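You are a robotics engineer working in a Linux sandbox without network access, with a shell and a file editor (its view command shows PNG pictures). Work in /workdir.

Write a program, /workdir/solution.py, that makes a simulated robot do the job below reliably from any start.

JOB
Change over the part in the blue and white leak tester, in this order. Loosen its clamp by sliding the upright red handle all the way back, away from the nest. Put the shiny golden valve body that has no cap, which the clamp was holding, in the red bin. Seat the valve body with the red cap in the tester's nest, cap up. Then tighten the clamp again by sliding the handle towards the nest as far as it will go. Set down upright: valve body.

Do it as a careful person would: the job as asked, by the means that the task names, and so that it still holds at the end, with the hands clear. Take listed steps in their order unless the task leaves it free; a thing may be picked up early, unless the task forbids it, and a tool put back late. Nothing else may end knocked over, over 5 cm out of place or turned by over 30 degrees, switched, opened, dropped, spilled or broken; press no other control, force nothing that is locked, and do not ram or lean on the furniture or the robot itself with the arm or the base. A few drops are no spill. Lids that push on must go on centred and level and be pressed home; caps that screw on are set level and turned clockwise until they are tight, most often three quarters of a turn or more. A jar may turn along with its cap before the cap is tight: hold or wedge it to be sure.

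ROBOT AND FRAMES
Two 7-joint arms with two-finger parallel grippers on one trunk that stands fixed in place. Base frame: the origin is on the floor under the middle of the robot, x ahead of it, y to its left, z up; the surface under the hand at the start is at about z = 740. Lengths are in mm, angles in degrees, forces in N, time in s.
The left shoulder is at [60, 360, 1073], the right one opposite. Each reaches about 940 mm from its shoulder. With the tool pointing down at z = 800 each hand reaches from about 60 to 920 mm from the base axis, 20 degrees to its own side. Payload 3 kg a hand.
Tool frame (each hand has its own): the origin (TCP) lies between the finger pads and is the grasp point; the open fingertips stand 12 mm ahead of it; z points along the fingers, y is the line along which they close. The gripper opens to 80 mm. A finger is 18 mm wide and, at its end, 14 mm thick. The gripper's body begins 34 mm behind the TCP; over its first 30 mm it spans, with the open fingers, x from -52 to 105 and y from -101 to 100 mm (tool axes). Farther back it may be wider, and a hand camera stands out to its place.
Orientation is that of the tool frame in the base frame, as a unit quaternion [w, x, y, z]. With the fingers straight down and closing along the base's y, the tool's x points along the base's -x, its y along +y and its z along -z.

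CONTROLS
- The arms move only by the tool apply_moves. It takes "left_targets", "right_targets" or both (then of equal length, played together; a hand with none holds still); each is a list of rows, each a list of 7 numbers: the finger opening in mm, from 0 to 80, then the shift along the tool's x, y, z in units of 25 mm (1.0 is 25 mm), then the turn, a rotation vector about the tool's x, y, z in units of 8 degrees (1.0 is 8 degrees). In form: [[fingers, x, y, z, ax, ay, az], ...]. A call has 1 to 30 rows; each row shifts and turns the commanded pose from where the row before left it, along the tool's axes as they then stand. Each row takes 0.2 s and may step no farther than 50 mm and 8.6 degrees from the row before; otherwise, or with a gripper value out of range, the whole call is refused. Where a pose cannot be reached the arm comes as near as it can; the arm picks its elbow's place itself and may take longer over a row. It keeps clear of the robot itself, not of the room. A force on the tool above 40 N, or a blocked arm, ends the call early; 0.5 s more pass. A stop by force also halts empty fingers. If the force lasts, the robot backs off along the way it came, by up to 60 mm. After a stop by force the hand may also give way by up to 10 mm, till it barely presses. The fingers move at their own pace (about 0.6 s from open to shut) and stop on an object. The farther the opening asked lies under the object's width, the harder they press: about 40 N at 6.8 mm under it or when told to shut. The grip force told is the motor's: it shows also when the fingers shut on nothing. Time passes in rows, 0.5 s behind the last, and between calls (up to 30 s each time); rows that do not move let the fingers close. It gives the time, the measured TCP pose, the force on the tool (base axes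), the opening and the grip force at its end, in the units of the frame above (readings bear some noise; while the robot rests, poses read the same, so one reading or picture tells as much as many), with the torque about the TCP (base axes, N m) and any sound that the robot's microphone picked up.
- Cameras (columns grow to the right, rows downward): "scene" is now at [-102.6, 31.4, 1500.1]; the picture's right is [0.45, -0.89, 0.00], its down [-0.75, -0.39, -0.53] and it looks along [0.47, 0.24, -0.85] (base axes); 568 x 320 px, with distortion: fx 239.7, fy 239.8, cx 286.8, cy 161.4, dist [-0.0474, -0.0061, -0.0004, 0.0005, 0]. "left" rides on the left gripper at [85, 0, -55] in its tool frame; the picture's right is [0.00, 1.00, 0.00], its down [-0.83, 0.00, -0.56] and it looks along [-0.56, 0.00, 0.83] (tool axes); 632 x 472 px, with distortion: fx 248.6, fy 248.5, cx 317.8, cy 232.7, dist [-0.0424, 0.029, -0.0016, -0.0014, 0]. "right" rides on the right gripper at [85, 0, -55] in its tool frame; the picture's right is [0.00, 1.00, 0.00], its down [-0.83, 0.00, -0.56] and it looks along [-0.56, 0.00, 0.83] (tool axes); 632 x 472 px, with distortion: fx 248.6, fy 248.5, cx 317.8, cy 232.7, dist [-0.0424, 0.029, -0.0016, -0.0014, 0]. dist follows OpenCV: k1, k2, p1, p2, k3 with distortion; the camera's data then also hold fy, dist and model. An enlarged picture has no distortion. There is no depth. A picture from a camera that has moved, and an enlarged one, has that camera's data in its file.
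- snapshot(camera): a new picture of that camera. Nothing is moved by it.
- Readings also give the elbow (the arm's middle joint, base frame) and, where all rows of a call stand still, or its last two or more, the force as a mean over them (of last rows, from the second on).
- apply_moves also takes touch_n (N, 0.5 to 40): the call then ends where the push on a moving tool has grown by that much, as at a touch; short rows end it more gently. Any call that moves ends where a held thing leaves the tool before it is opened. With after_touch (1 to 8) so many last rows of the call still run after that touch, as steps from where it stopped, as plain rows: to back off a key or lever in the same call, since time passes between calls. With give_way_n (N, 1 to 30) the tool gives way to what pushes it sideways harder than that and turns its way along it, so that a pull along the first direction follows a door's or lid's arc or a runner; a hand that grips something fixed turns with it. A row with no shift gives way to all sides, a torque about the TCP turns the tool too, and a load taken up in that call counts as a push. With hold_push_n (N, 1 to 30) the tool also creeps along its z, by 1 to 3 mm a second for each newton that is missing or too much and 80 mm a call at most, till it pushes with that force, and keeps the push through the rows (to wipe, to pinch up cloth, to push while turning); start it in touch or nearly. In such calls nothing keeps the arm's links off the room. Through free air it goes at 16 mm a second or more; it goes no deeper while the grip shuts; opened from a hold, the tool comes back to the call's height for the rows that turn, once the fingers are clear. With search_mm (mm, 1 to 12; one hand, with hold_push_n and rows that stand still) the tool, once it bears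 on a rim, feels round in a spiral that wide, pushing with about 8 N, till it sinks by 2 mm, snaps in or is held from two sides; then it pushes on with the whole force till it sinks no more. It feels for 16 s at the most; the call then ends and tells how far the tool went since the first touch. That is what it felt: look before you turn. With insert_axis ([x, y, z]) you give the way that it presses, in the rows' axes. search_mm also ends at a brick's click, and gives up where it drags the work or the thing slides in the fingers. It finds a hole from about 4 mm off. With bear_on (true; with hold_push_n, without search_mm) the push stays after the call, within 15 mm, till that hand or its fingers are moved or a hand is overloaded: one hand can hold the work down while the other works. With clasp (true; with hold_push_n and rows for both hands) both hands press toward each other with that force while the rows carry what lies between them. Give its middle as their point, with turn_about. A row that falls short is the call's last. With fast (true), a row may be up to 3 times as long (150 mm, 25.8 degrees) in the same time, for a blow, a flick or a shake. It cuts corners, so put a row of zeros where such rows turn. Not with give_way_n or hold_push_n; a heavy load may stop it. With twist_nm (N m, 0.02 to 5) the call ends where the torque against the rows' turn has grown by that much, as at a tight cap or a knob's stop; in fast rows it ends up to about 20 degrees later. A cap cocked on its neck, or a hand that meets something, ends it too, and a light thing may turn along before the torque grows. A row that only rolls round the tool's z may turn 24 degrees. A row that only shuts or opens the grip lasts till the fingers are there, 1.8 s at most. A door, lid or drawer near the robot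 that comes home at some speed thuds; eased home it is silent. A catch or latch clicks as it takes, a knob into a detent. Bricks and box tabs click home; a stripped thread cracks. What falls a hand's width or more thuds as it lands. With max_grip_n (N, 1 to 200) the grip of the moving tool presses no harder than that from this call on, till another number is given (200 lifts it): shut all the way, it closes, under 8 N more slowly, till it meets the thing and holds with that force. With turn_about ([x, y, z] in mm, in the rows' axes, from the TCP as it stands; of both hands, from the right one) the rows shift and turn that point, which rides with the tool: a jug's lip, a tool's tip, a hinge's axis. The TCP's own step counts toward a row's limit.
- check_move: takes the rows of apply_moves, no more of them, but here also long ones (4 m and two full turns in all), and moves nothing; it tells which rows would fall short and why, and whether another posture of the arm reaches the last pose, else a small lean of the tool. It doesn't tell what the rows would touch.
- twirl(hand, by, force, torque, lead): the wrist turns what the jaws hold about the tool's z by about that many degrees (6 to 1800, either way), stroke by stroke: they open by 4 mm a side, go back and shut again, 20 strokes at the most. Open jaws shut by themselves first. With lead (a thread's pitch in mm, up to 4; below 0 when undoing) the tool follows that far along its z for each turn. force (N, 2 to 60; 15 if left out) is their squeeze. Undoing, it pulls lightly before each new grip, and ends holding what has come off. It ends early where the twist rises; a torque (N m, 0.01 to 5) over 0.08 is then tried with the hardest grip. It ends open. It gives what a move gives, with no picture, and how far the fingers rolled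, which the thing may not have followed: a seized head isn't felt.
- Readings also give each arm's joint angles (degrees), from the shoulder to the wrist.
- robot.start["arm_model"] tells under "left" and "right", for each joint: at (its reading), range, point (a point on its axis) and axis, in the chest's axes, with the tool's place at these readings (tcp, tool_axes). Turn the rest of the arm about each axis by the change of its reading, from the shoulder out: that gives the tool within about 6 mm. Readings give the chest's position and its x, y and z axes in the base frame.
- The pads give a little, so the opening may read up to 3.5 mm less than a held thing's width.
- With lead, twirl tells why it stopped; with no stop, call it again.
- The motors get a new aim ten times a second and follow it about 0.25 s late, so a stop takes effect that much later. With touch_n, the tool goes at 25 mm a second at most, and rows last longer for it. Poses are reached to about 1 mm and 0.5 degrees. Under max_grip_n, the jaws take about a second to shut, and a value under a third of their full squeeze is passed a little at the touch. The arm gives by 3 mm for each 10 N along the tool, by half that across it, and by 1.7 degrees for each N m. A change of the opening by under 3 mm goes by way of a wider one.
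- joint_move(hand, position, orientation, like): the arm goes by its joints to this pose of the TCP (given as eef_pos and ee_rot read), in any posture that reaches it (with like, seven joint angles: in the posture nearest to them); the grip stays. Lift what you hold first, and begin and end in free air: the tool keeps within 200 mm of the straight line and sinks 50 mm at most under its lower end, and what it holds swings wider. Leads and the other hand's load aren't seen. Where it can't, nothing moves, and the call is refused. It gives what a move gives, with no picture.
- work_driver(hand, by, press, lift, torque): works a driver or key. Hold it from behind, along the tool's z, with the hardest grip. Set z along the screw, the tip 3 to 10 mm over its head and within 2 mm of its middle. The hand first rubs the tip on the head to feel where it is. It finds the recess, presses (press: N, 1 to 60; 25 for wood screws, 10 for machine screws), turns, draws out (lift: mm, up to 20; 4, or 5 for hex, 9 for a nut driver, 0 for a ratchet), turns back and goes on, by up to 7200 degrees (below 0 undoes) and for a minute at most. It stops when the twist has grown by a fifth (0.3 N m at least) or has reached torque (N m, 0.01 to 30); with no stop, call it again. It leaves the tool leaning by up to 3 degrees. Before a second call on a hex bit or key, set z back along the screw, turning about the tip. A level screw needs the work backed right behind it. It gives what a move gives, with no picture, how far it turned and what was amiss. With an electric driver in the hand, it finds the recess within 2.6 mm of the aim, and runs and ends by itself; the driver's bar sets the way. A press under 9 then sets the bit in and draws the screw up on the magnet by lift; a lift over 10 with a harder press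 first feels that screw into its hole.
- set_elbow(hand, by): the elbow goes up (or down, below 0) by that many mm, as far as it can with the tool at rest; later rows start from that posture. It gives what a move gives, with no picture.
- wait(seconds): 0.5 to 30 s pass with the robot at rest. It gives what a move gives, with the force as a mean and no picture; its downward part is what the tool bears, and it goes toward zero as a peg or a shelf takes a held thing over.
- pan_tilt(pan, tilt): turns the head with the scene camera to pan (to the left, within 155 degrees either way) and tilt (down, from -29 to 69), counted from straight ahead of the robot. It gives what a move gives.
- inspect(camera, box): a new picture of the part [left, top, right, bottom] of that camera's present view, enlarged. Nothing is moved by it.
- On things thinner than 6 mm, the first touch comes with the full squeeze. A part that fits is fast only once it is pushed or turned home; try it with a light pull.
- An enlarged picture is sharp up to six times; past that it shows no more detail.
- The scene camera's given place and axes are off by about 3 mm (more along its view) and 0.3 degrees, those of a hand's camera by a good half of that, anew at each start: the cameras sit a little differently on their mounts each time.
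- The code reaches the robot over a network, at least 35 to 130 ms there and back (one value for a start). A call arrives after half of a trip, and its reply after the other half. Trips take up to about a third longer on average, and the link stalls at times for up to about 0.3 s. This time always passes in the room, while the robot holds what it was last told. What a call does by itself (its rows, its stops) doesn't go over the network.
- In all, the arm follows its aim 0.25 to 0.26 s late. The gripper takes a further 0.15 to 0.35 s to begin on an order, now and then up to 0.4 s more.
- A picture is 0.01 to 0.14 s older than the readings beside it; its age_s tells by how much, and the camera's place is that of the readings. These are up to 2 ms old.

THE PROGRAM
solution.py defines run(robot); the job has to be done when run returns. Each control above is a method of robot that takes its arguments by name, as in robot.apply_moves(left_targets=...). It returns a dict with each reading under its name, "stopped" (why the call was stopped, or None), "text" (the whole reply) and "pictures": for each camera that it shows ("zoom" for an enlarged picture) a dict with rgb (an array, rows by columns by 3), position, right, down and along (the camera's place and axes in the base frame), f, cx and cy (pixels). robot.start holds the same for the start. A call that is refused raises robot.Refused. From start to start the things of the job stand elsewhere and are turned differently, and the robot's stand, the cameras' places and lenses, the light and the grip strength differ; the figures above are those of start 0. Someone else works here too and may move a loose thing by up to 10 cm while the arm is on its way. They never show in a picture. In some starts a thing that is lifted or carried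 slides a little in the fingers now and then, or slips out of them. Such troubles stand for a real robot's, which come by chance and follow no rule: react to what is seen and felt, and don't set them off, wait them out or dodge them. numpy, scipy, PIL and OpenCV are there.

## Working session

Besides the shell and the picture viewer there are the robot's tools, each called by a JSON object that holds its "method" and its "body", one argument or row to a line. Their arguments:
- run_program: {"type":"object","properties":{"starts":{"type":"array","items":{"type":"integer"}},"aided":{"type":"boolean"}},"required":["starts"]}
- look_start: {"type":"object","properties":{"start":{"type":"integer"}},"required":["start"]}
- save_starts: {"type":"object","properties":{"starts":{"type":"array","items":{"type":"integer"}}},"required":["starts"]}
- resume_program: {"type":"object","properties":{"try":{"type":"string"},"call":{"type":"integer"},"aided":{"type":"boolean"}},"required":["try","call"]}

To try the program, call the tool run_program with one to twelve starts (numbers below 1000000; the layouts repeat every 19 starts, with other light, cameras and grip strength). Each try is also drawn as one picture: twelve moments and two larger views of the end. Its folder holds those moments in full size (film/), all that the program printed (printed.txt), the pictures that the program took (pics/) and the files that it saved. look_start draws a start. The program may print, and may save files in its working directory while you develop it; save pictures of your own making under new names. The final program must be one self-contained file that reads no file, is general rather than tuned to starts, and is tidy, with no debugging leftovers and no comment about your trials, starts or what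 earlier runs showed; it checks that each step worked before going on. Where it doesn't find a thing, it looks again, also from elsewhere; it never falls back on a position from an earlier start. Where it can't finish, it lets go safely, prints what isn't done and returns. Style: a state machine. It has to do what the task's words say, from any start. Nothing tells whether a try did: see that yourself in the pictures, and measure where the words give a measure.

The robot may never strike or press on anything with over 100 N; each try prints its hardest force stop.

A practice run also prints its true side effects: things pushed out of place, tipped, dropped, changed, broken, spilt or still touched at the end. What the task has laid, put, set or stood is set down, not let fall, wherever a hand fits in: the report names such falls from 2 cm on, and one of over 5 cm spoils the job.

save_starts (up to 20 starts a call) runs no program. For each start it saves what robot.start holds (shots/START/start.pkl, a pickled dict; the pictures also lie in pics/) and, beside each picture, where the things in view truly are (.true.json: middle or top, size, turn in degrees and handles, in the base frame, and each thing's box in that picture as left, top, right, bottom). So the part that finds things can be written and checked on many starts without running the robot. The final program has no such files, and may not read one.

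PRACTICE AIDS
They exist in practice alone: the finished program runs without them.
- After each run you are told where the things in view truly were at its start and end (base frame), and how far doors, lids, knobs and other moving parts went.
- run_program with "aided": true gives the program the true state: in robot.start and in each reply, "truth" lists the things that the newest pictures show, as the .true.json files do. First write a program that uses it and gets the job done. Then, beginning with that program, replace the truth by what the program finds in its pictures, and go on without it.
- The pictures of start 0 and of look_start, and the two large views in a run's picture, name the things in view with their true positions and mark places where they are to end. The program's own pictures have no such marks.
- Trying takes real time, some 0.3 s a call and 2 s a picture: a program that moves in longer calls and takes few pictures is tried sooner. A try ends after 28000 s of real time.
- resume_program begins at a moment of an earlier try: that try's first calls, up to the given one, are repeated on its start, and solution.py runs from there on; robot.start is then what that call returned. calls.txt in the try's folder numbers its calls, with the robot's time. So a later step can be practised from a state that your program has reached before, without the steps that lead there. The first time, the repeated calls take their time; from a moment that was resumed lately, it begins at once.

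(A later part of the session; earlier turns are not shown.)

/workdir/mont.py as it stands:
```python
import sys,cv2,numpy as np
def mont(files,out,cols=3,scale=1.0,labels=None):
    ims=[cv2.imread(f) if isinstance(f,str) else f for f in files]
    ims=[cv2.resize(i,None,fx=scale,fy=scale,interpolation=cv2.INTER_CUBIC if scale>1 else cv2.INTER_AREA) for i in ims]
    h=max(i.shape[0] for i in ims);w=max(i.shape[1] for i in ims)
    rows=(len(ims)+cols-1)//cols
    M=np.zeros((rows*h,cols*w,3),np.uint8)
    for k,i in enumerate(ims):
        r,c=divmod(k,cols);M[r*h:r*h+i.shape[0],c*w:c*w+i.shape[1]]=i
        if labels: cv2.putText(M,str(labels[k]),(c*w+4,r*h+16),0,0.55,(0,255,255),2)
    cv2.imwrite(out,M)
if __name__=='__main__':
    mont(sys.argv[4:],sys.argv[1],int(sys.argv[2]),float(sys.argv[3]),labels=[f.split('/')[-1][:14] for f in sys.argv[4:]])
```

View /workdir/runs/053_start75/film.png

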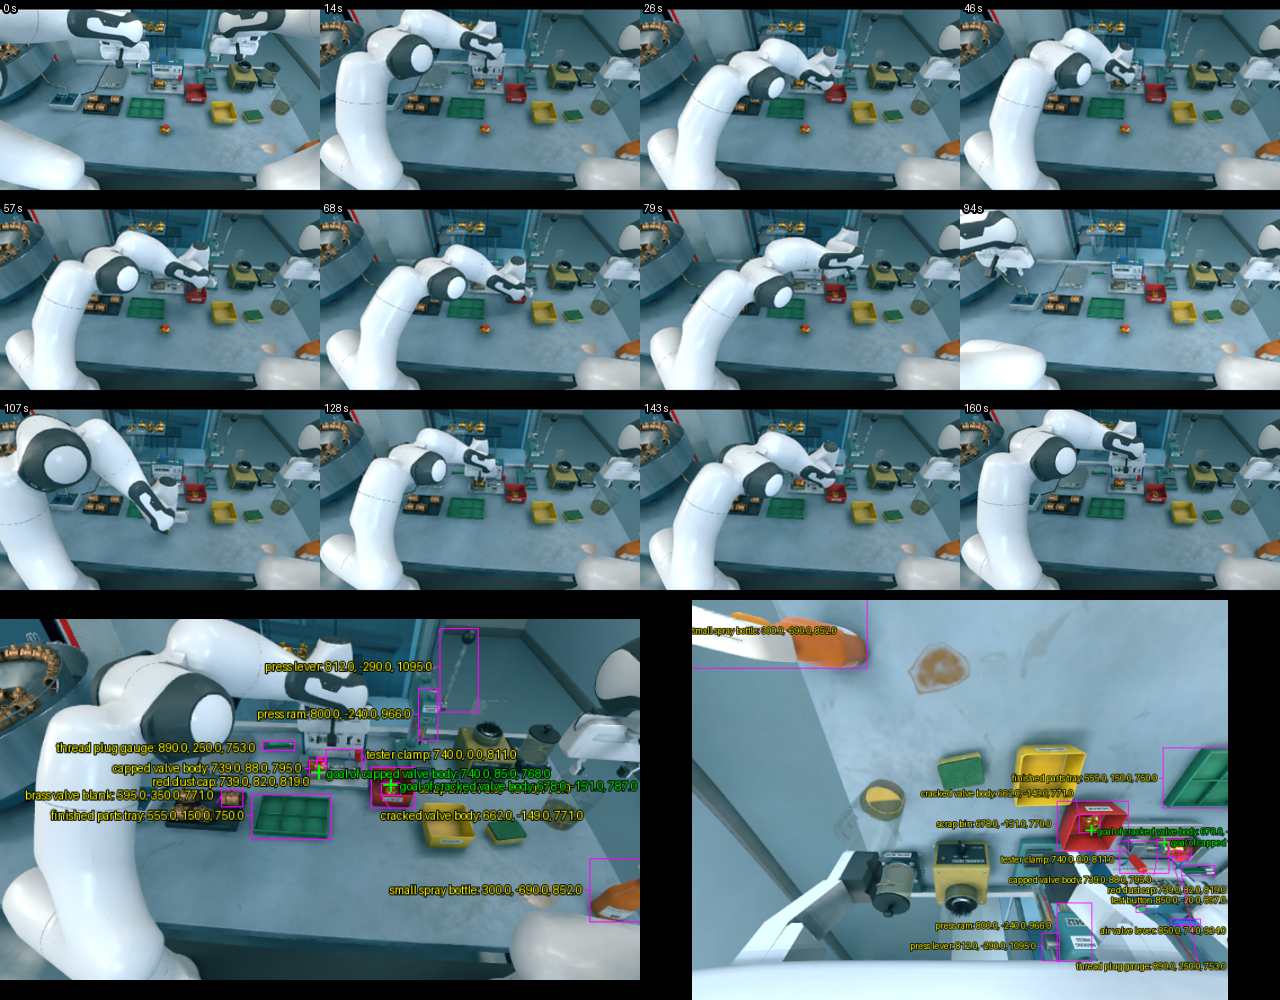

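{"method": "run_program", "body": {
  "starts": [83,84,85,86,87,88,89],
  "aided": false
}}

```text
start 83: the program ran to its end; ended at 147 s after 98 calls; force stops 0; side effects: none; picture: runs/054_start83/film.png
truly, at the start (base frame, mm): tester clamp middle [740.0, -5.0, 811.0], slid to 27.0 (shut 0.0, open 35.0); cracked valve body middle [740.0, 85.0, 795.0], turned -90.0 degrees; scrap bin middle [358.0, -101.0, 770.0], turned 146.0 degrees; capped valve body middle [400.0, 30.0, 767.0], turned -90.0 degrees; leak tester nest top [740.0, 85.0, 768.0], turned -90.0 degrees; brass valve blank middle [595.0, 350.0, 771.0], turned -88.0 degrees; brass valve blank middle [525.0, 420.0, 771.0], turned -96.0 degrees; press lever middle [812.0, -290.0, 1095.0], turned to -0.0 degrees (shut 0.0, open 100.0); blank tray middle [560.0, 420.0, 750.0], turned -90.0 degrees; finished parts tray middle [555.0, 150.0, 750.0], turned -90.0 degrees; press ram middle [800.0, -240.0, 966.0], slid to 0.0 (shut 0.0, open 42.0); rework bin middle [530.0, -300.0, 770.0], turned -88.0 degrees; bench scale tare button middle [739.0, 375.0, 759.0], slid to -0.0 (shut 0.0, open 2.0); brass valve blank middle [595.0, 490.0, 771.0], turned 93.0 degrees; brass valve blank middle [525.0, 490.0, 771.0], turned -86.0 degrees; air valve lever middle [850.0, 74.0, 924.0], turned to 0.0 degrees (shut 0.0, open 90.0)
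truly, at the end (base frame, mm): tester clamp middle [740.0, 0.0, 811.0], slid to 32.5 (shut 0.0, open 35.0); cracked valve body middle [358.0, -101.0, 771.0], turned -119.0 degrees; scrap bin middle [358.0, -101.0, 770.0], turned 146.0 degrees; capped valve body middle [739.0, 88.0, 795.0], turned -90.0 degrees; leak tester nest top [740.0, 85.0, 768.0], turned -90.0 degrees; red dust cap middle [739.0, 82.0, 819.0], turned -90.0 degrees; air valve lever middle [850.0, 74.0, 924.0], turned to 0.0 degrees (shut 0.0, open 90.0); test button middle [850.0, -20.0, 897.0], slid to -0.0 (shut 0.0, open 4.0); finished parts tray middle [555.0, 150.0, 750.0], turned -90.0 degrees; press ram middle [800.0, -240.0, 966.0], slid to 0.0 (shut 0.0, open 42.0); marking punch middle [800.0, -240.0, 867.0], slid to -0.0 (shut 0.0, open 5.0); small spray bottle trigger middle [295.0, -720.0, 920.0], turned to -0.0 degrees (shut 0.0, open 20.0); thread plug gauge middle [890.0, 250.0, 753.0], turned -82.0 degrees; brass valve blank middle [595.0, 350.0, 771.0], turned -88.0 degrees; small spray bottle middle [300.0, -690.0, 852.0], turned 80.0 degrees; press lever middle [812.0, -290.0, 1095.0], turned to -0.0 degrees (shut 0.0, open 100.0)
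truly, parts that move: tester clamp slides from 0 (shut) to 35 (open) mm: 27 at the start, -0 to 32.5 on the way, 32.5 at the end; press lever turns from 0 (shut) to 100 (open) degrees: -0 at the start, -0 to -0 on the way, -0 at the end; press ram slides from 0 (shut) to 42 (open) mm: 0 at the start, 0 to 0 on the way, 0 at the end; bench scale tare button slides from 0 (shut) to 2 (open) mm: -0 at the start, -0 to -0 on the way, -0 at the end; air valve lever turns from 0 (shut) to 90 (open) degrees: 0 at the start, 0 to 0 on the way, 0 at the end; small spray bottle trigger turns from 0 (shut) to 20 (open) degrees: -0 at the start, -0 to -0 on the way, -0 at the end; test button slides from 0 (shut) to 4 (open) mm: -0 at the start, -0 to -0 on the way, -0 at the end; marking punch slides from 0 (shut) to 5 (open) mm: -0 at the start, -0 to -0 on the way, -0 at the end
The changeover is done.

start 84: the program ran to its end; ended at 160 s after 109 calls; force stops 0; side effects: none; picture: runs/054_start84/film.png
truly, at the start (base frame, mm): tester clamp middle [790.0, 45.0, 811.0], slid to 27.0 (shut 0.0, open 35.0); cracked valve body middle [790.0, 135.0, 795.0], turned -90.0 degrees; scrap bin middle [652.0, -77.0, 770.0], turned 151.0 degrees; capped valve body middle [450.0, 80.0, 767.0], turned -90.0 degrees; leak tester nest top [790.0, 135.0, 768.0], turned -90.0 degrees; finished parts tray middle [605.0, 200.0, 750.0], turned -90.0 degrees; red dust cap middle [450.0, 74.0, 791.0], turned -90.0 degrees; brass valve blank middle [645.0, 400.0, 771.0], turned -88.0 degrees; rework bin middle [580.0, -250.0, 770.0], turned -88.0 degrees; press lever middle [862.0, -240.0, 1095.0], turned to -0.0 degrees (shut 0.0, open 100.0); brass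 valve blank middle [575.0, 470.0, 771.0], turned -96.0 degrees; press ram middle [850.0, -190.0, 966.0], slid to 0.0 (shut 0.0, open 42.0); blank tray middle [610.0, 470.0, 750.0], turned -90.0 degrees; air valve lever middle [900.0, 124.0, 924.0], turned to 0.0 degrees (shut 0.0, open 90.0); sponge middle [580.0, -430.0, 756.0]; marking punch middle [850.0, -190.0, 867.0], slid to -0.0 (shut 0.0, open 5.0)
truly, at the end (base frame, mm): tester clamp middle [790.0, 50.0, 811.0], slid to 32.5 (shut 0.0, open 35.0); cracked valve body middle [652.0, -77.0, 771.0], turned -120.0 degrees; scrap bin middle [652.0, -77.0, 770.0], turned 151.0 degrees; capped valve body middle [789.0, 138.0, 795.0], turned -90.0 degrees; leak tester nest top [790.0, 135.0, 768.0], turned -90.0 degrees; red dust cap middle [789.0, 132.0, 819.0], turned -90.0 degrees; air valve lever middle [900.0, 124.0, 924.0], turned to 0.0 degrees (shut 0.0, open 90.0); test button middle [900.0, 30.0, 897.0], slid to -0.0 (shut 0.0, open 4.0); finished parts tray middle [605.0, 200.0, 750.0], turned -90.0 degrees; small spray bottle trigger middle [345.0, -670.0, 920.0], turned to -0.0 degrees (shut 0.0, open 20.0); press ram middle [850.0, -190.0, 966.0], slid to 0.0 (shut 0.0, open 42.0); marking punch middle [850.0, -190.0, 867.0], slid to -0.0 (shut 0.0, open 5.0); small spray bottle middle [350.0, -640.0, 852.0], turned 80.0 degrees; thread plug gauge middle [940.0, 300.0, 753.0], turned -82.0 degrees; brass valve blank middle [645.0, 400.0, 771.0], turned -88.0 degrees; press lever middle [862.0, -240.0, 1095.0], turned to -0.0 degrees (shut 0.0, open 100.0)
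truly, parts that move: tester clamp slides from 0 (shut) to 35 (open) mm: 27 at the start, -0 to 32.5 on the way, 32.5 at the end; press lever turns from 0 (shut) to 100 (open) degrees: -0 at the start, -0 to -0 on the way, -0 at the end; press ram slides from 0 (shut) to 42 (open) mm: 0 at the start, 0 to 0 on the way, 0 at the end; air valve lever turns from 0 (shut) to 90 (open) degrees: 0 at the start, 0 to 0 on the way, 0 at the end; marking punch slides from 0 (shut) to 5 (open) mm: -0 at the start, -0 to -0 on the way, -0 at the end; small spray bottle trigger turns from 0 (shut) to 20 (open) degrees: -0 at the start, -0 to -0 on the way, -0 at the end; bench scale tare button slides from 0 (shut) to 2 (open) mm: -0 at the start, -0 to -0 on the way, -0 at the end; test button slides from 0 (shut) to 4 (open) mm: -0 at the start, -0 to -0 on the way, -0 at the end
CARRY: stopped in row 7 (left hand): the held thing left the tool; the commanded pose is now the measured one
The changeover is done.

start 85: the program ran to its end; ended at 147 s after 97 calls; force stops 0; side effects: none; picture: runs/054_start85/film.png
truly, at the start (base frame, mm): tester clamp middle [740.0, 95.0, 811.0], slid to 27.0 (shut 0.0, open 35.0); cracked valve body middle [740.0, 185.0, 795.0], turned -90.0 degrees; scrap bin middle [364.0, -79.0, 770.0], turned -115.0 degrees; capped valve body middle [400.0, 130.0, 767.0], turned -90.0 degrees; leak tester nest top [740.0, 185.0, 768.0], turned -90.0 degrees; press lever middle [812.0, -190.0, 1095.0], turned to -0.0 degrees (shut 0.0, open 100.0); press ram middle [800.0, -140.0, 966.0], slid to 0.0 (shut 0.0, open 42.0); red dust cap middle [400.0, 124.0, 791.0], turned -90.0 degrees; marking punch middle [800.0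, -140.0, 867.0], slid to -0.0 (shut 0.0, open 5.0); finished parts tray middle [555.0, 250.0, 750.0], turned -90.0 degrees; brass valve blank middle [595.0, 450.0, 771.0], turned -88.0 degrees; rework bin middle [530.0, -200.0, 770.0], turned -88.0 degrees; brass valve blank middle [525.0, 520.0, 771.0], turned -96.0 degrees; blank tray middle [560.0, 520.0, 750.0], turned -90.0 degrees; brass valve blank middle [525.0, 590.0, 771.0], turned -86.0 degrees; test button middle [850.0, 80.0, 897.0], slid to -0.0 (shut 0.0, open 4.0)
truly, at the end (base frame, mm): tester clamp middle [740.0, 100.0, 811.0], slid to 32.5 (shut 0.0, open 35.0); cracked valve body middle [361.0, -81.0, 771.0], turned -119.0 degrees; scrap bin middle [364.0, -79.0, 770.0], turned -115.0 degrees; capped valve body middle [739.0, 188.0, 795.0], turned -90.0 degrees; leak tester nest top [740.0, 185.0, 768.0], turned -90.0 degrees; red dust cap middle [739.0, 182.0, 819.0], turned -90.0 degrees; air valve lever middle [850.0, 174.0, 924.0], turned to 0.0 degrees (shut 0.0, open 90.0); test button middle [850.0, 80.0, 897.0], slid to -0.0 (shut 0.0, open 4.0); finished parts tray middle [555.0, 250.0, 750.0], turned -90.0 degrees; small spray bottle trigger middle [295.0, -620.0, 920.0], turned to -0.0 degrees (shut 0.0, open 20.0); press ram middle [800.0, -140.0, 966.0], slid to 0.0 (shut 0.0, open 42.0); marking punch middle [800.0, -140.0, 867.0], slid to -0.0 (shut 0.0, open 5.0); small spray bottle middle [300.0, -590.0, 852.0], turned 80.0 degrees; thread plug gauge middle [890.0, 350.0, 753.0], turned -82.0 degrees; brass valve blank middle [595.0, 450.0, 771.0], turned -88.0 degrees; press lever middle [812.0, -190.0, 1095.0], turned to -0.0 degrees (shut 0.0, open 100.0)
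truly, parts that move: tester clamp slides from 0 (shut) to 35 (open) mm: 27 at the start, -0 to 32.5 on the way, 32.5 at the end; press lever turns from 0 (shut) to 100 (open) degrees: -0 at the start, -0 to -0 on the way, -0 at the end; press ram slides from 0 (shut) to 42 (open) mm: 0 at the start, 0 to 0 on the way, 0 at the end; marking punch slides from 0 (shut) to 5 (open) mm: -0 at the start, -0 to -0 on the way, -0 at the end; test button slides from 0 (shut) to 4 (open) mm: -0 at the start, -0 to -0 on the way, -0 at the end; small spray bottle trigger turns from 0 (shut) to 20 (open) degrees: -0 at the start, -0 to -0 on the way, -0 at the end; air valve lever turns from 0 (shut) to 90 (open) degrees: 0 at the start, 0 to 0 on the way, 0 at the end; bench scale tare button slides from 0 (shut) to 2 (open) mm: -0 at the start, -0 to -0 on the way, -0 at the end
The changeover is done.

start 86: the program ran to its end; ended at 141 s after 94 calls; force stops 0; side effects: none; picture: runs/054_start86/film.png
truly, at the start (base frame, mm): tester clamp middle [740.0, 95.0, 811.0], slid to 27.0 (shut 0.0, open 35.0); cracked valve body middle [740.0, 185.0, 795.0], turned -90.0 degrees; scrap bin middle [500.0, -23.0, 770.0], turned 97.0 degrees; capped valve body middle [400.0, 130.0, 767.0], turned -90.0 degrees; leak tester nest top [740.0, 185.0, 768.0], turned -90.0 degrees; rework bin middle [530.0, -200.0, 770.0], turned -88.0 degrees; press ram middle [800.0, -140.0, 966.0], slid to 0.0 (shut 0.0, open 42.0); press lever middle [812.0, -190.0, 1095.0], turned to -0.0 degrees (shut 0.0, open 100.0); marking punch middle [800.0, -140.0, 867.0], slid to -0.0 (shut 0.0, open 5.0); sponge middle [530.0, -380.0, 756.0]; red dust cap middle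 [400.0, 124.0, 791.0], turned -90.0 degrees; brush switch middle [747.0, -380.0, 780.0], turned to -30.0 degrees (shut -30.0, open 30.0); finished parts tray middle [555.0, 250.0, 750.0], turned -90.0 degrees; deburring brush middle [870.0, -380.0, 883.0], turned to 0.0 degrees (shut 0.0, open 360.0); air valve lever middle [850.0, 174.0, 924.0], turned to 0.0 degrees (shut 0.0, open 90.0); brass valve blank middle [595.0, 450.0, 771.0], turned -88.0 degrees
truly, at the end (base frame, mm): tester clamp middle [740.0, 100.0, 811.0], slid to 32.5 (shut 0.0, open 35.0); cracked valve body middle [498.0, -23.0, 771.0], turned -120.0 degrees; scrap bin middle [500.0, -23.0, 770.0], turned 97.0 degrees; capped valve body middle [739.0, 188.0, 795.0], turned -90.0 degrees; leak tester nest top [740.0, 185.0, 768.0], turned -90.0 degrees; red dust cap middle [739.0, 182.0, 819.0], turned -90.0 degrees; air valve lever middle [850.0, 174.0, 924.0], turned to 0.0 degrees (shut 0.0, open 90.0); test button middle [850.0, 80.0, 897.0], slid to -0.0 (shut 0.0, open 4.0); finished parts tray middle [555.0, 250.0, 750.0], turned -90.0 degrees; small spray bottle trigger middle [295.0, -620.0, 920.0], turned to -0.0 degrees (shut 0.0, open 20.0); press ram middle [800.0, -140.0, 966.0], slid to 0.0 (shut 0.0, open 42.0); marking punch middle [800.0, -140.0, 867.0], slid to -0.0 (shut 0.0, open 5.0); small spray bottle middle [300.0, -590.0, 852.0], turned 80.0 degrees; thread plug gauge middle [890.0, 350.0, 753.0], turned -82.0 degrees; brass valve blank middle [595.0, 450.0, 771.0], turned -88.0 degrees; bench scale tare button middle [739.0, 475.0, 759.0], slid to -0.0 (shut 0.0, open 2.0)
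truly, parts that move: tester clamp slides from 0 (shut) to 35 (open) mm: 27 at the start, -0 to 32.5 on the way, 32.5 at the end; press ram slides from 0 (shut) to 42 (open) mm: 0 at the start, 0 to 0 on the way, 0 at the end; press lever turns from 0 (shut) to 100 (open) degrees: -0 at the start, -0 to -0 on the way, -0 at the end; marking punch slides from 0 (shut) to 5 (open) mm: -0 at the start, -0 to -0 on the way, -0 at the end; brush switch turns from -30 (shut) to 30 (open) degrees: -30 at the start, -30 to -30 on the way, -30 at the end; deburring brush turns from 0 (shut) to 360 (open) degrees: 0 at the start, 0 to 0 on the way, 0 at the end; air valve lever turns from 0 (shut) to 90 (open) degrees: 0 at the start, 0 to 0 on the way, 0 at the end; small spray bottle trigger turns from 0 (shut) to 20 (open) degrees: -0 at the start, -0 to -0 on the way, -0 at the end
The changeover is done.

start 87: the program ran to its end; ended at 141 s after 93 calls; force stops 0; side effects: none; picture: runs/054_start87/film.png
truly, at the start (base frame, mm): tester clamp middle [740.0, -5.0, 811.0], slid to 27.0 (shut 0.0, open 35.0); cracked valve body middle [740.0, 85.0, 795.0], turned -90.0 degrees; scrap bin middle [637.0, -143.0, 770.0], turned -90.0 degrees; capped valve body middle [400.0, 30.0, 767.0], turned -90.0 degrees; leak tester nest top [740.0, 85.0, 768.0], turned -90.0 degrees; brass valve blank middle [595.0, 350.0, 771.0], turned -88.0 degrees; finished parts tray middle [555.0, 150.0, 750.0], turned -90.0 degrees; brass valve blank middle [525.0, 420.0, 771.0], turned -96.0 degrees; air valve lever middle [850.0, 74.0, 924.0], turned to 0.0 degrees (shut 0.0, open 90.0); bench scale tare button middle [739.0, 375.0, 759.0], slid to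 -0.0 (shut 0.0, open 2.0); blank tray middle [560.0, 420.0, 750.0], turned -90.0 degrees; press lever middle [812.0, -290.0, 1095.0], turned to -0.0 degrees (shut 0.0, open 100.0); press ram middle [800.0, -240.0, 966.0], slid to 0.0 (shut 0.0, open 42.0); brass valve blank middle [595.0, 490.0, 771.0], turned 93.0 degrees; brass valve blank middle [525.0, 490.0, 771.0], turned -86.0 degrees; rework bin middle [530.0, -300.0, 770.0], turned -88.0 degrees
truly, at the end (base frame, mm): tester clamp middle [740.0, 0.0, 811.0], slid to 32.5 (shut 0.0, open 35.0); cracked valve body middle [637.0, -141.0, 771.0], turned -149.0 degrees; scrap bin middle [637.0, -143.0, 770.0], turned -90.0 degrees; capped valve body middle [741.0, 88.0, 795.0], turned -90.0 degrees; leak tester nest top [740.0, 85.0, 768.0], turned -90.0 degrees; red dust cap middle [741.0, 82.0, 819.0], turned -90.0 degrees; air valve lever middle [850.0, 74.0, 924.0], turned to 0.0 degrees (shut 0.0, open 90.0); test button middle [850.0, -20.0, 897.0], slid to -0.0 (shut 0.0, open 4.0); finished parts tray middle [555.0, 150.0, 750.0], turned -90.0 degrees; press ram middle [800.0, -240.0, 966.0], slid to 0.0 (shut 0.0, open 42.0); marking punch middle [800.0, -240.0, 867.0], slid to -0.0 (shut 0.0, open 5.0); small spray bottle trigger middle [295.0, -720.0, 920.0], turned to -0.0 degrees (shut 0.0, open 20.0); thread plug gauge middle [890.0, 250.0, 753.0], turned -82.0 degrees; brass valve blank middle [595.0, 350.0, 771.0], turned -88.0 degrees; small spray bottle middle [300.0, -690.0, 852.0], turned 80.0 degrees; bench scale tare button middle [739.0, 375.0, 759.0], slid to -0.0 (shut 0.0, open 2.0)
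truly, parts that move: tester clamp slides from 0 (shut) to 35 (open) mm: 27 at the start, -0 to 32.5 on the way, 32.5 at the end; air valve lever turns from 0 (shut) to 90 (open) degrees: 0 at the start, 0 to 0 on the way, 0 at the end; bench scale tare button slides from 0 (shut) to 2 (open) mm: -0 at the start, -0 to -0 on the way, -0 at the end; press lever turns from 0 (shut) to 100 (open) degrees: -0 at the start, -0 to -0 on the way, -0 at the end; press ram slides from 0 (shut) to 42 (open) mm: 0 at the start, 0 to 0 on the way, 0 at the end; small spray bottle trigger turns from 0 (shut) to 20 (open) degrees: -0 at the start, -0 to -0 on the way, -0 at the end; test button slides from 0 (shut) to 4 (open) mm: -0 at the start, -0 to -0 on the way, -0 at the end; marking punch slides from 0 (shut) to 5 (open) mm: -0 at the start, -0 to -0 on the way, -0 at the end
The changeover is done.

start 88: the program ran to its end; ended at 152 s after 100 calls; force stops 0; side effects: none; picture: runs/054_start88/film.png
truly, at the start (base frame, mm): tester clamp middle [740.0, -5.0, 811.0], slid to 27.0 (shut 0.0, open 35.0); cracked valve body middle [740.0, 85.0, 795.0], turned -90.0 degrees; scrap bin middle [316.0, -217.0, 770.0], turned 101.0 degrees; capped valve body middle [400.0, 30.0, 767.0], turned -90.0 degrees; leak tester nest top [740.0, 85.0, 768.0], turned -90.0 degrees; rework bin middle [530.0, -300.0, 770.0], turned -88.0 degrees; press ram middle [800.0, -240.0, 966.0], slid to 0.0 (shut 0.0, open 42.0); press lever middle [812.0, -290.0, 1095.0], turned to -0.0 degrees (shut 0.0, open 100.0); sponge middle [530.0, -480.0, 756.0]; marking punch middle [800.0, -240.0, 867.0], slid to -0.0 (shut 0.0, open 5.0); finished parts tray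 middle [555.0, 150.0, 750.0], turned -90.0 degrees; brush switch middle [747.0, -480.0, 780.0], turned to -30.0 degrees (shut -30.0, open 30.0); brass valve blank middle [595.0, 350.0, 771.0], turned -88.0 degrees; red dust cap middle [400.0, 24.0, 791.0], turned -90.0 degrees; brass valve blank middle [525.0, 420.0, 771.0], turned -96.0 degrees; deburring brush middle [870.0, -480.0, 883.0], turned to 0.0 degrees (shut 0.0, open 360.0)
truly, at the end (base frame, mm): tester clamp middle [740.0, 0.0, 811.0], slid to 32.5 (shut 0.0, open 35.0); cracked valve body middle [315.0, -217.0, 771.0], turned -120.0 degrees; scrap bin middle [316.0, -217.0, 770.0], turned 101.0 degrees; capped valve body middle [740.0, 88.0, 795.0], turned -90.0 degrees; leak tester nest top [740.0, 85.0, 768.0], turned -90.0 degrees; red dust cap middle [740.0, 82.0, 819.0], turned -90.0 degrees; air valve lever middle [850.0, 74.0, 924.0], turned to 0.0 degrees (shut 0.0, open 90.0); test button middle [850.0, -20.0, 897.0], slid to -0.0 (shut 0.0, open 4.0); finished parts tray middle [555.0, 150.0, 750.0], turned -90.0 degrees; press ram middle [800.0, -240.0, 966.0], slid to 0.0 (shut 0.0, open 42.0); marking punch middle [800.0, -240.0, 867.0], slid to -0.0 (shut 0.0, open 5.0); small spray bottle trigger middle [295.0, -720.0, 920.0], turned to -0.0 degrees (shut 0.0, open 20.0); thread plug gauge middle [890.0, 250.0, 753.0], turned -82.0 degrees; brass valve blank middle [595.0, 350.0, 771.0], turned -88.0 degrees; small spray bottle middle [300.0, -690.0, 852.0], turned 80.0 degrees; press lever middle [812.0, -290.0, 1095.0], turned to -0.0 degrees (shut 0.0, open 100.0)
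truly, parts that move: tester clamp slides from 0 (shut) to 35 (open) mm: 27 at the start, -0 to 32.5 on the way, 32.5 at the end; press ram slides from 0 (shut) to 42 (open) mm: 0 at the start, 0 to 0 on the way, 0 at the end; press lever turns from 0 (shut) to 100 (open) degrees: -0 at the start, -0 to -0 on the way, -0 at the end; marking punch slides from 0 (shut) to 5 (open) mm: -0 at the start, -0 to -0 on the way, -0 at the end; brush switch turns from -30 (shut) to 30 (open) degrees: -30 at the start, -30 to -30 on the way, -30 at the end; deburring brush turns from 0 (shut) to 360 (open) degrees: 0 at the start, 0 to 0 on the way, 0 at the end; air valve lever turns from 0 (shut) to 90 (open) degrees: 0 at the start, 0 to 0 on the way, 0 at the end; test button slides from 0 (shut) to 4 (open) mm: -0 at the start, -0 to -0 on the way, -0 at the end
The changeover is done.

start 89: the program ran to its end; ended at 143 s after 93 calls; force stops 0; side effects: none; picture: runs/054_start89/film.png
truly, at the start (base frame, mm): tester clamp middle [740.0, -5.0, 811.0], slid to 27.0 (shut 0.0, open 35.0); cracked valve body middle [740.0, 85.0, 795.0], turned -90.0 degrees; scrap bin middle [300.0, -119.0, 770.0], turned -160.0 degrees; capped valve body middle [400.0, 30.0, 767.0], turned -90.0 degrees; leak tester nest top [740.0, 85.0, 768.0], turned -90.0 degrees; press lever middle [812.0, -290.0, 1095.0], turned to -0.0 degrees (shut 0.0, open 100.0); press ram middle [800.0, -240.0, 966.0], slid to 0.0 (shut 0.0, open 42.0); rework bin middle [530.0, -300.0, 770.0], turned -88.0 degrees; air valve lever middle [850.0, 74.0, 924.0], turned to 0.0 degrees (shut 0.0, open 90.0); marking punch middle [800.0, -240.0, 867.0], slid to -0.0 (shut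 0.0, open 5.0); finished parts tray middle [555.0, 150.0, 750.0], turned -90.0 degrees; sponge middle [530.0, -480.0, 756.0]; brass valve blank middle [595.0, 350.0, 771.0], turned -88.0 degrees; red dust cap middle [400.0, 24.0, 791.0], turned -90.0 degrees; brush switch middle [747.0, -480.0, 780.0], turned to -30.0 degrees (shut -30.0, open 30.0); brass valve blank middle [525.0, 420.0, 771.0], turned -96.0 degrees
truly, at the end (base frame, mm): tester clamp middle [740.0, 0.0, 811.0], slid to 32.5 (shut 0.0, open 35.0); cracked valve body middle [299.0, -119.0, 771.0], turned -141.0 degrees; scrap bin middle [300.0, -119.0, 770.0], turned -160.0 degrees; capped valve body middle [740.0, 88.0, 795.0], turned -90.0 degrees; leak tester nest top [740.0, 85.0, 768.0], turned -90.0 degrees; red dust cap middle [740.0, 82.0, 819.0], turned -90.0 degrees; air valve lever middle [850.0, 74.0, 924.0], turned to 0.0 degrees (shut 0.0, open 90.0); test button middle [850.0, -20.0, 897.0], slid to -0.0 (shut 0.0, open 4.0); finished parts tray middle [555.0, 150.0, 750.0], turned -90.0 degrees; press ram middle [800.0, -240.0, 966.0], slid to 0.0 (shut 0.0, open 42.0); marking punch middle [800.0, -240.0, 867.0], slid to -0.0 (shut 0.0, open 5.0); small spray bottle trigger middle [295.0, -720.0, 920.0], turned to -0.0 degrees (shut 0.0, open 20.0); thread plug gauge middle [890.0, 250.0, 753.0], turned -82.0 degrees; brass valve blank middle [595.0, 350.0, 771.0], turned -88.0 degrees; small spray bottle middle [300.0, -690.0, 852.0], turned 80.0 degrees; bench scale tare button middle [739.0, 375.0, 759.0], slid to -0.0 (shut 0.0, open 2.0)
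truly, parts that move: tester clamp slides from 0 (shut) to 35 (open) mm: 27 at the start, -0 to 32.5 on the way, 32.5 at the end; press lever turns from 0 (shut) to 100 (open) degrees: -0 at the start, -0 to -0 on the way, -0 at the end; press ram slides from 0 (shut) to 42 (open) mm: 0 at the start, 0 to 0 on the way, 0 at the end; air valve lever turns from 0 (shut) to 90 (open) degrees: 0 at the start, 0 to 0 on the way, 0 at the end; marking punch slides from 0 (shut) to 5 (open) mm: -0 at the start, -0 to -0 on the way, -0 at the end; brush switch turns from -30 (shut) to 30 (open) degrees: -30 at the start, -30 to -30 on the way, -30 at the end; bench scale tare button slides from 0 (shut) to 2 (open) mm: -0 at the start, -0 to -0 on the way, -0 at the end; test button slides from 0 (shut) to 4 (open) mm: -0 at the start, -0 to -0 on the way, -0 at the end
The changeover is done.
```

```bash
cd /workdir && cmp solution.py runs/054_start84/solution.py && cmp solution.py runs/053_start71/solution.py && echo same; cat runs/05[34]_*/printed.txt | sort | uniq -c; grep -n -i -B3 -A4 "left the tool" runs/054_start84/calls.txt | cut -c1-220; ls runs/054_start84/pics/*_left.png | xargs -n1 basename | tr '\n' ' '
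python - <<'E'
import glob
from mont import mont
fs=sorted(glob.glob('runs/054_start84/pics/*_left.png'))[7:]
mont(fs,'v/a.png',6,0.4,[f.split('/')[-1][:3] for f in fs])
E
```

```text
same
      1 CARRY: stopped in row 7 (left hand): the held thing left the tool; the commanded pose is now the measured one
     19 The changeover is done.
000_left.png 003_left.png 006_left.png 008_left.png 010_left.png 022_left.png 024_left.png 026_left.png 030_left.png 036_left.png 038_left.png 041_left.png 055_left.png 060_left.png 063_left.png 065_left.png 068_left.png 070_left.png 074_left.png 080_left.png 086_left.png 088_left.png 092_left.png 097_left.png 100_left.png 102_left.png 117_left.png 119_left.png 121_left.png 132_left.png 
```

View /workdir/v/a.png

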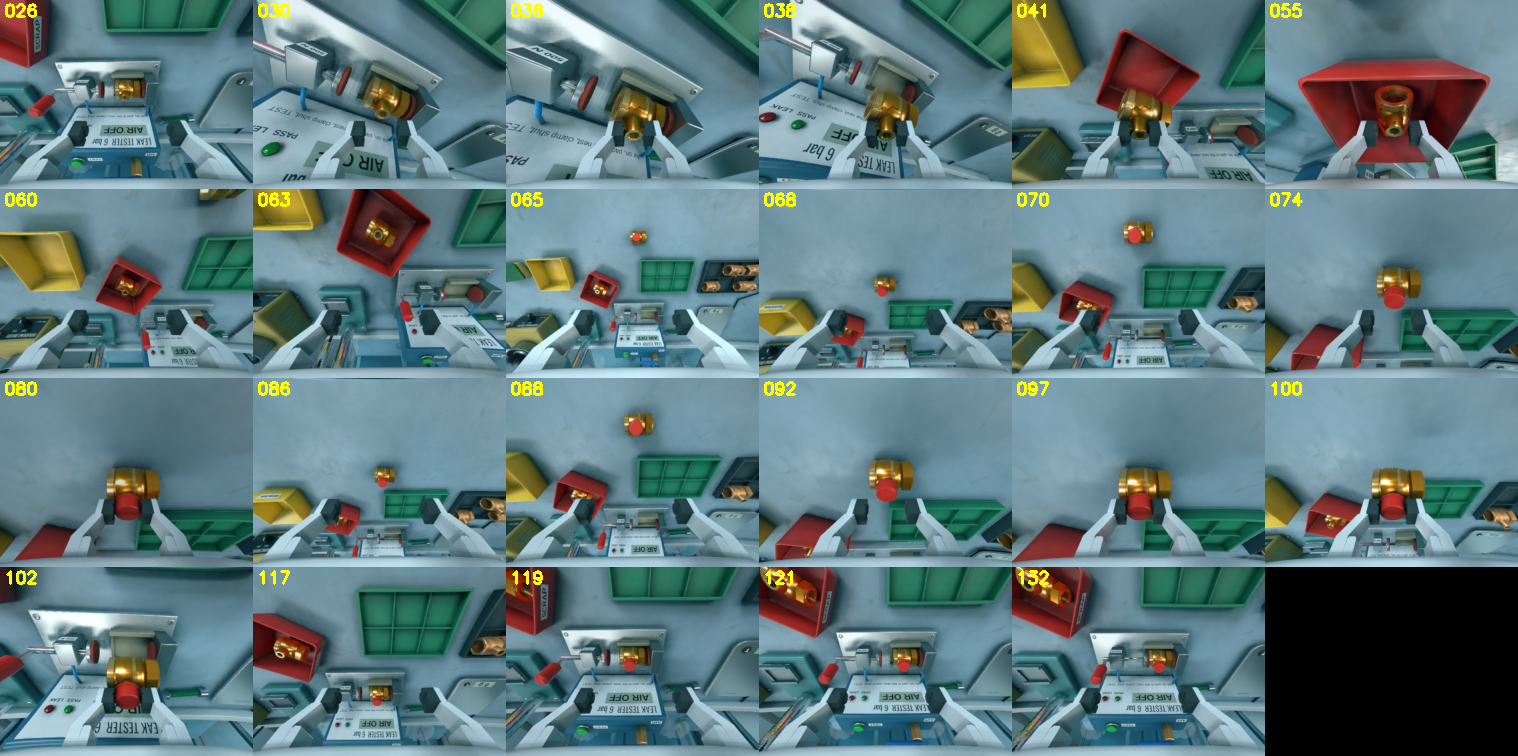

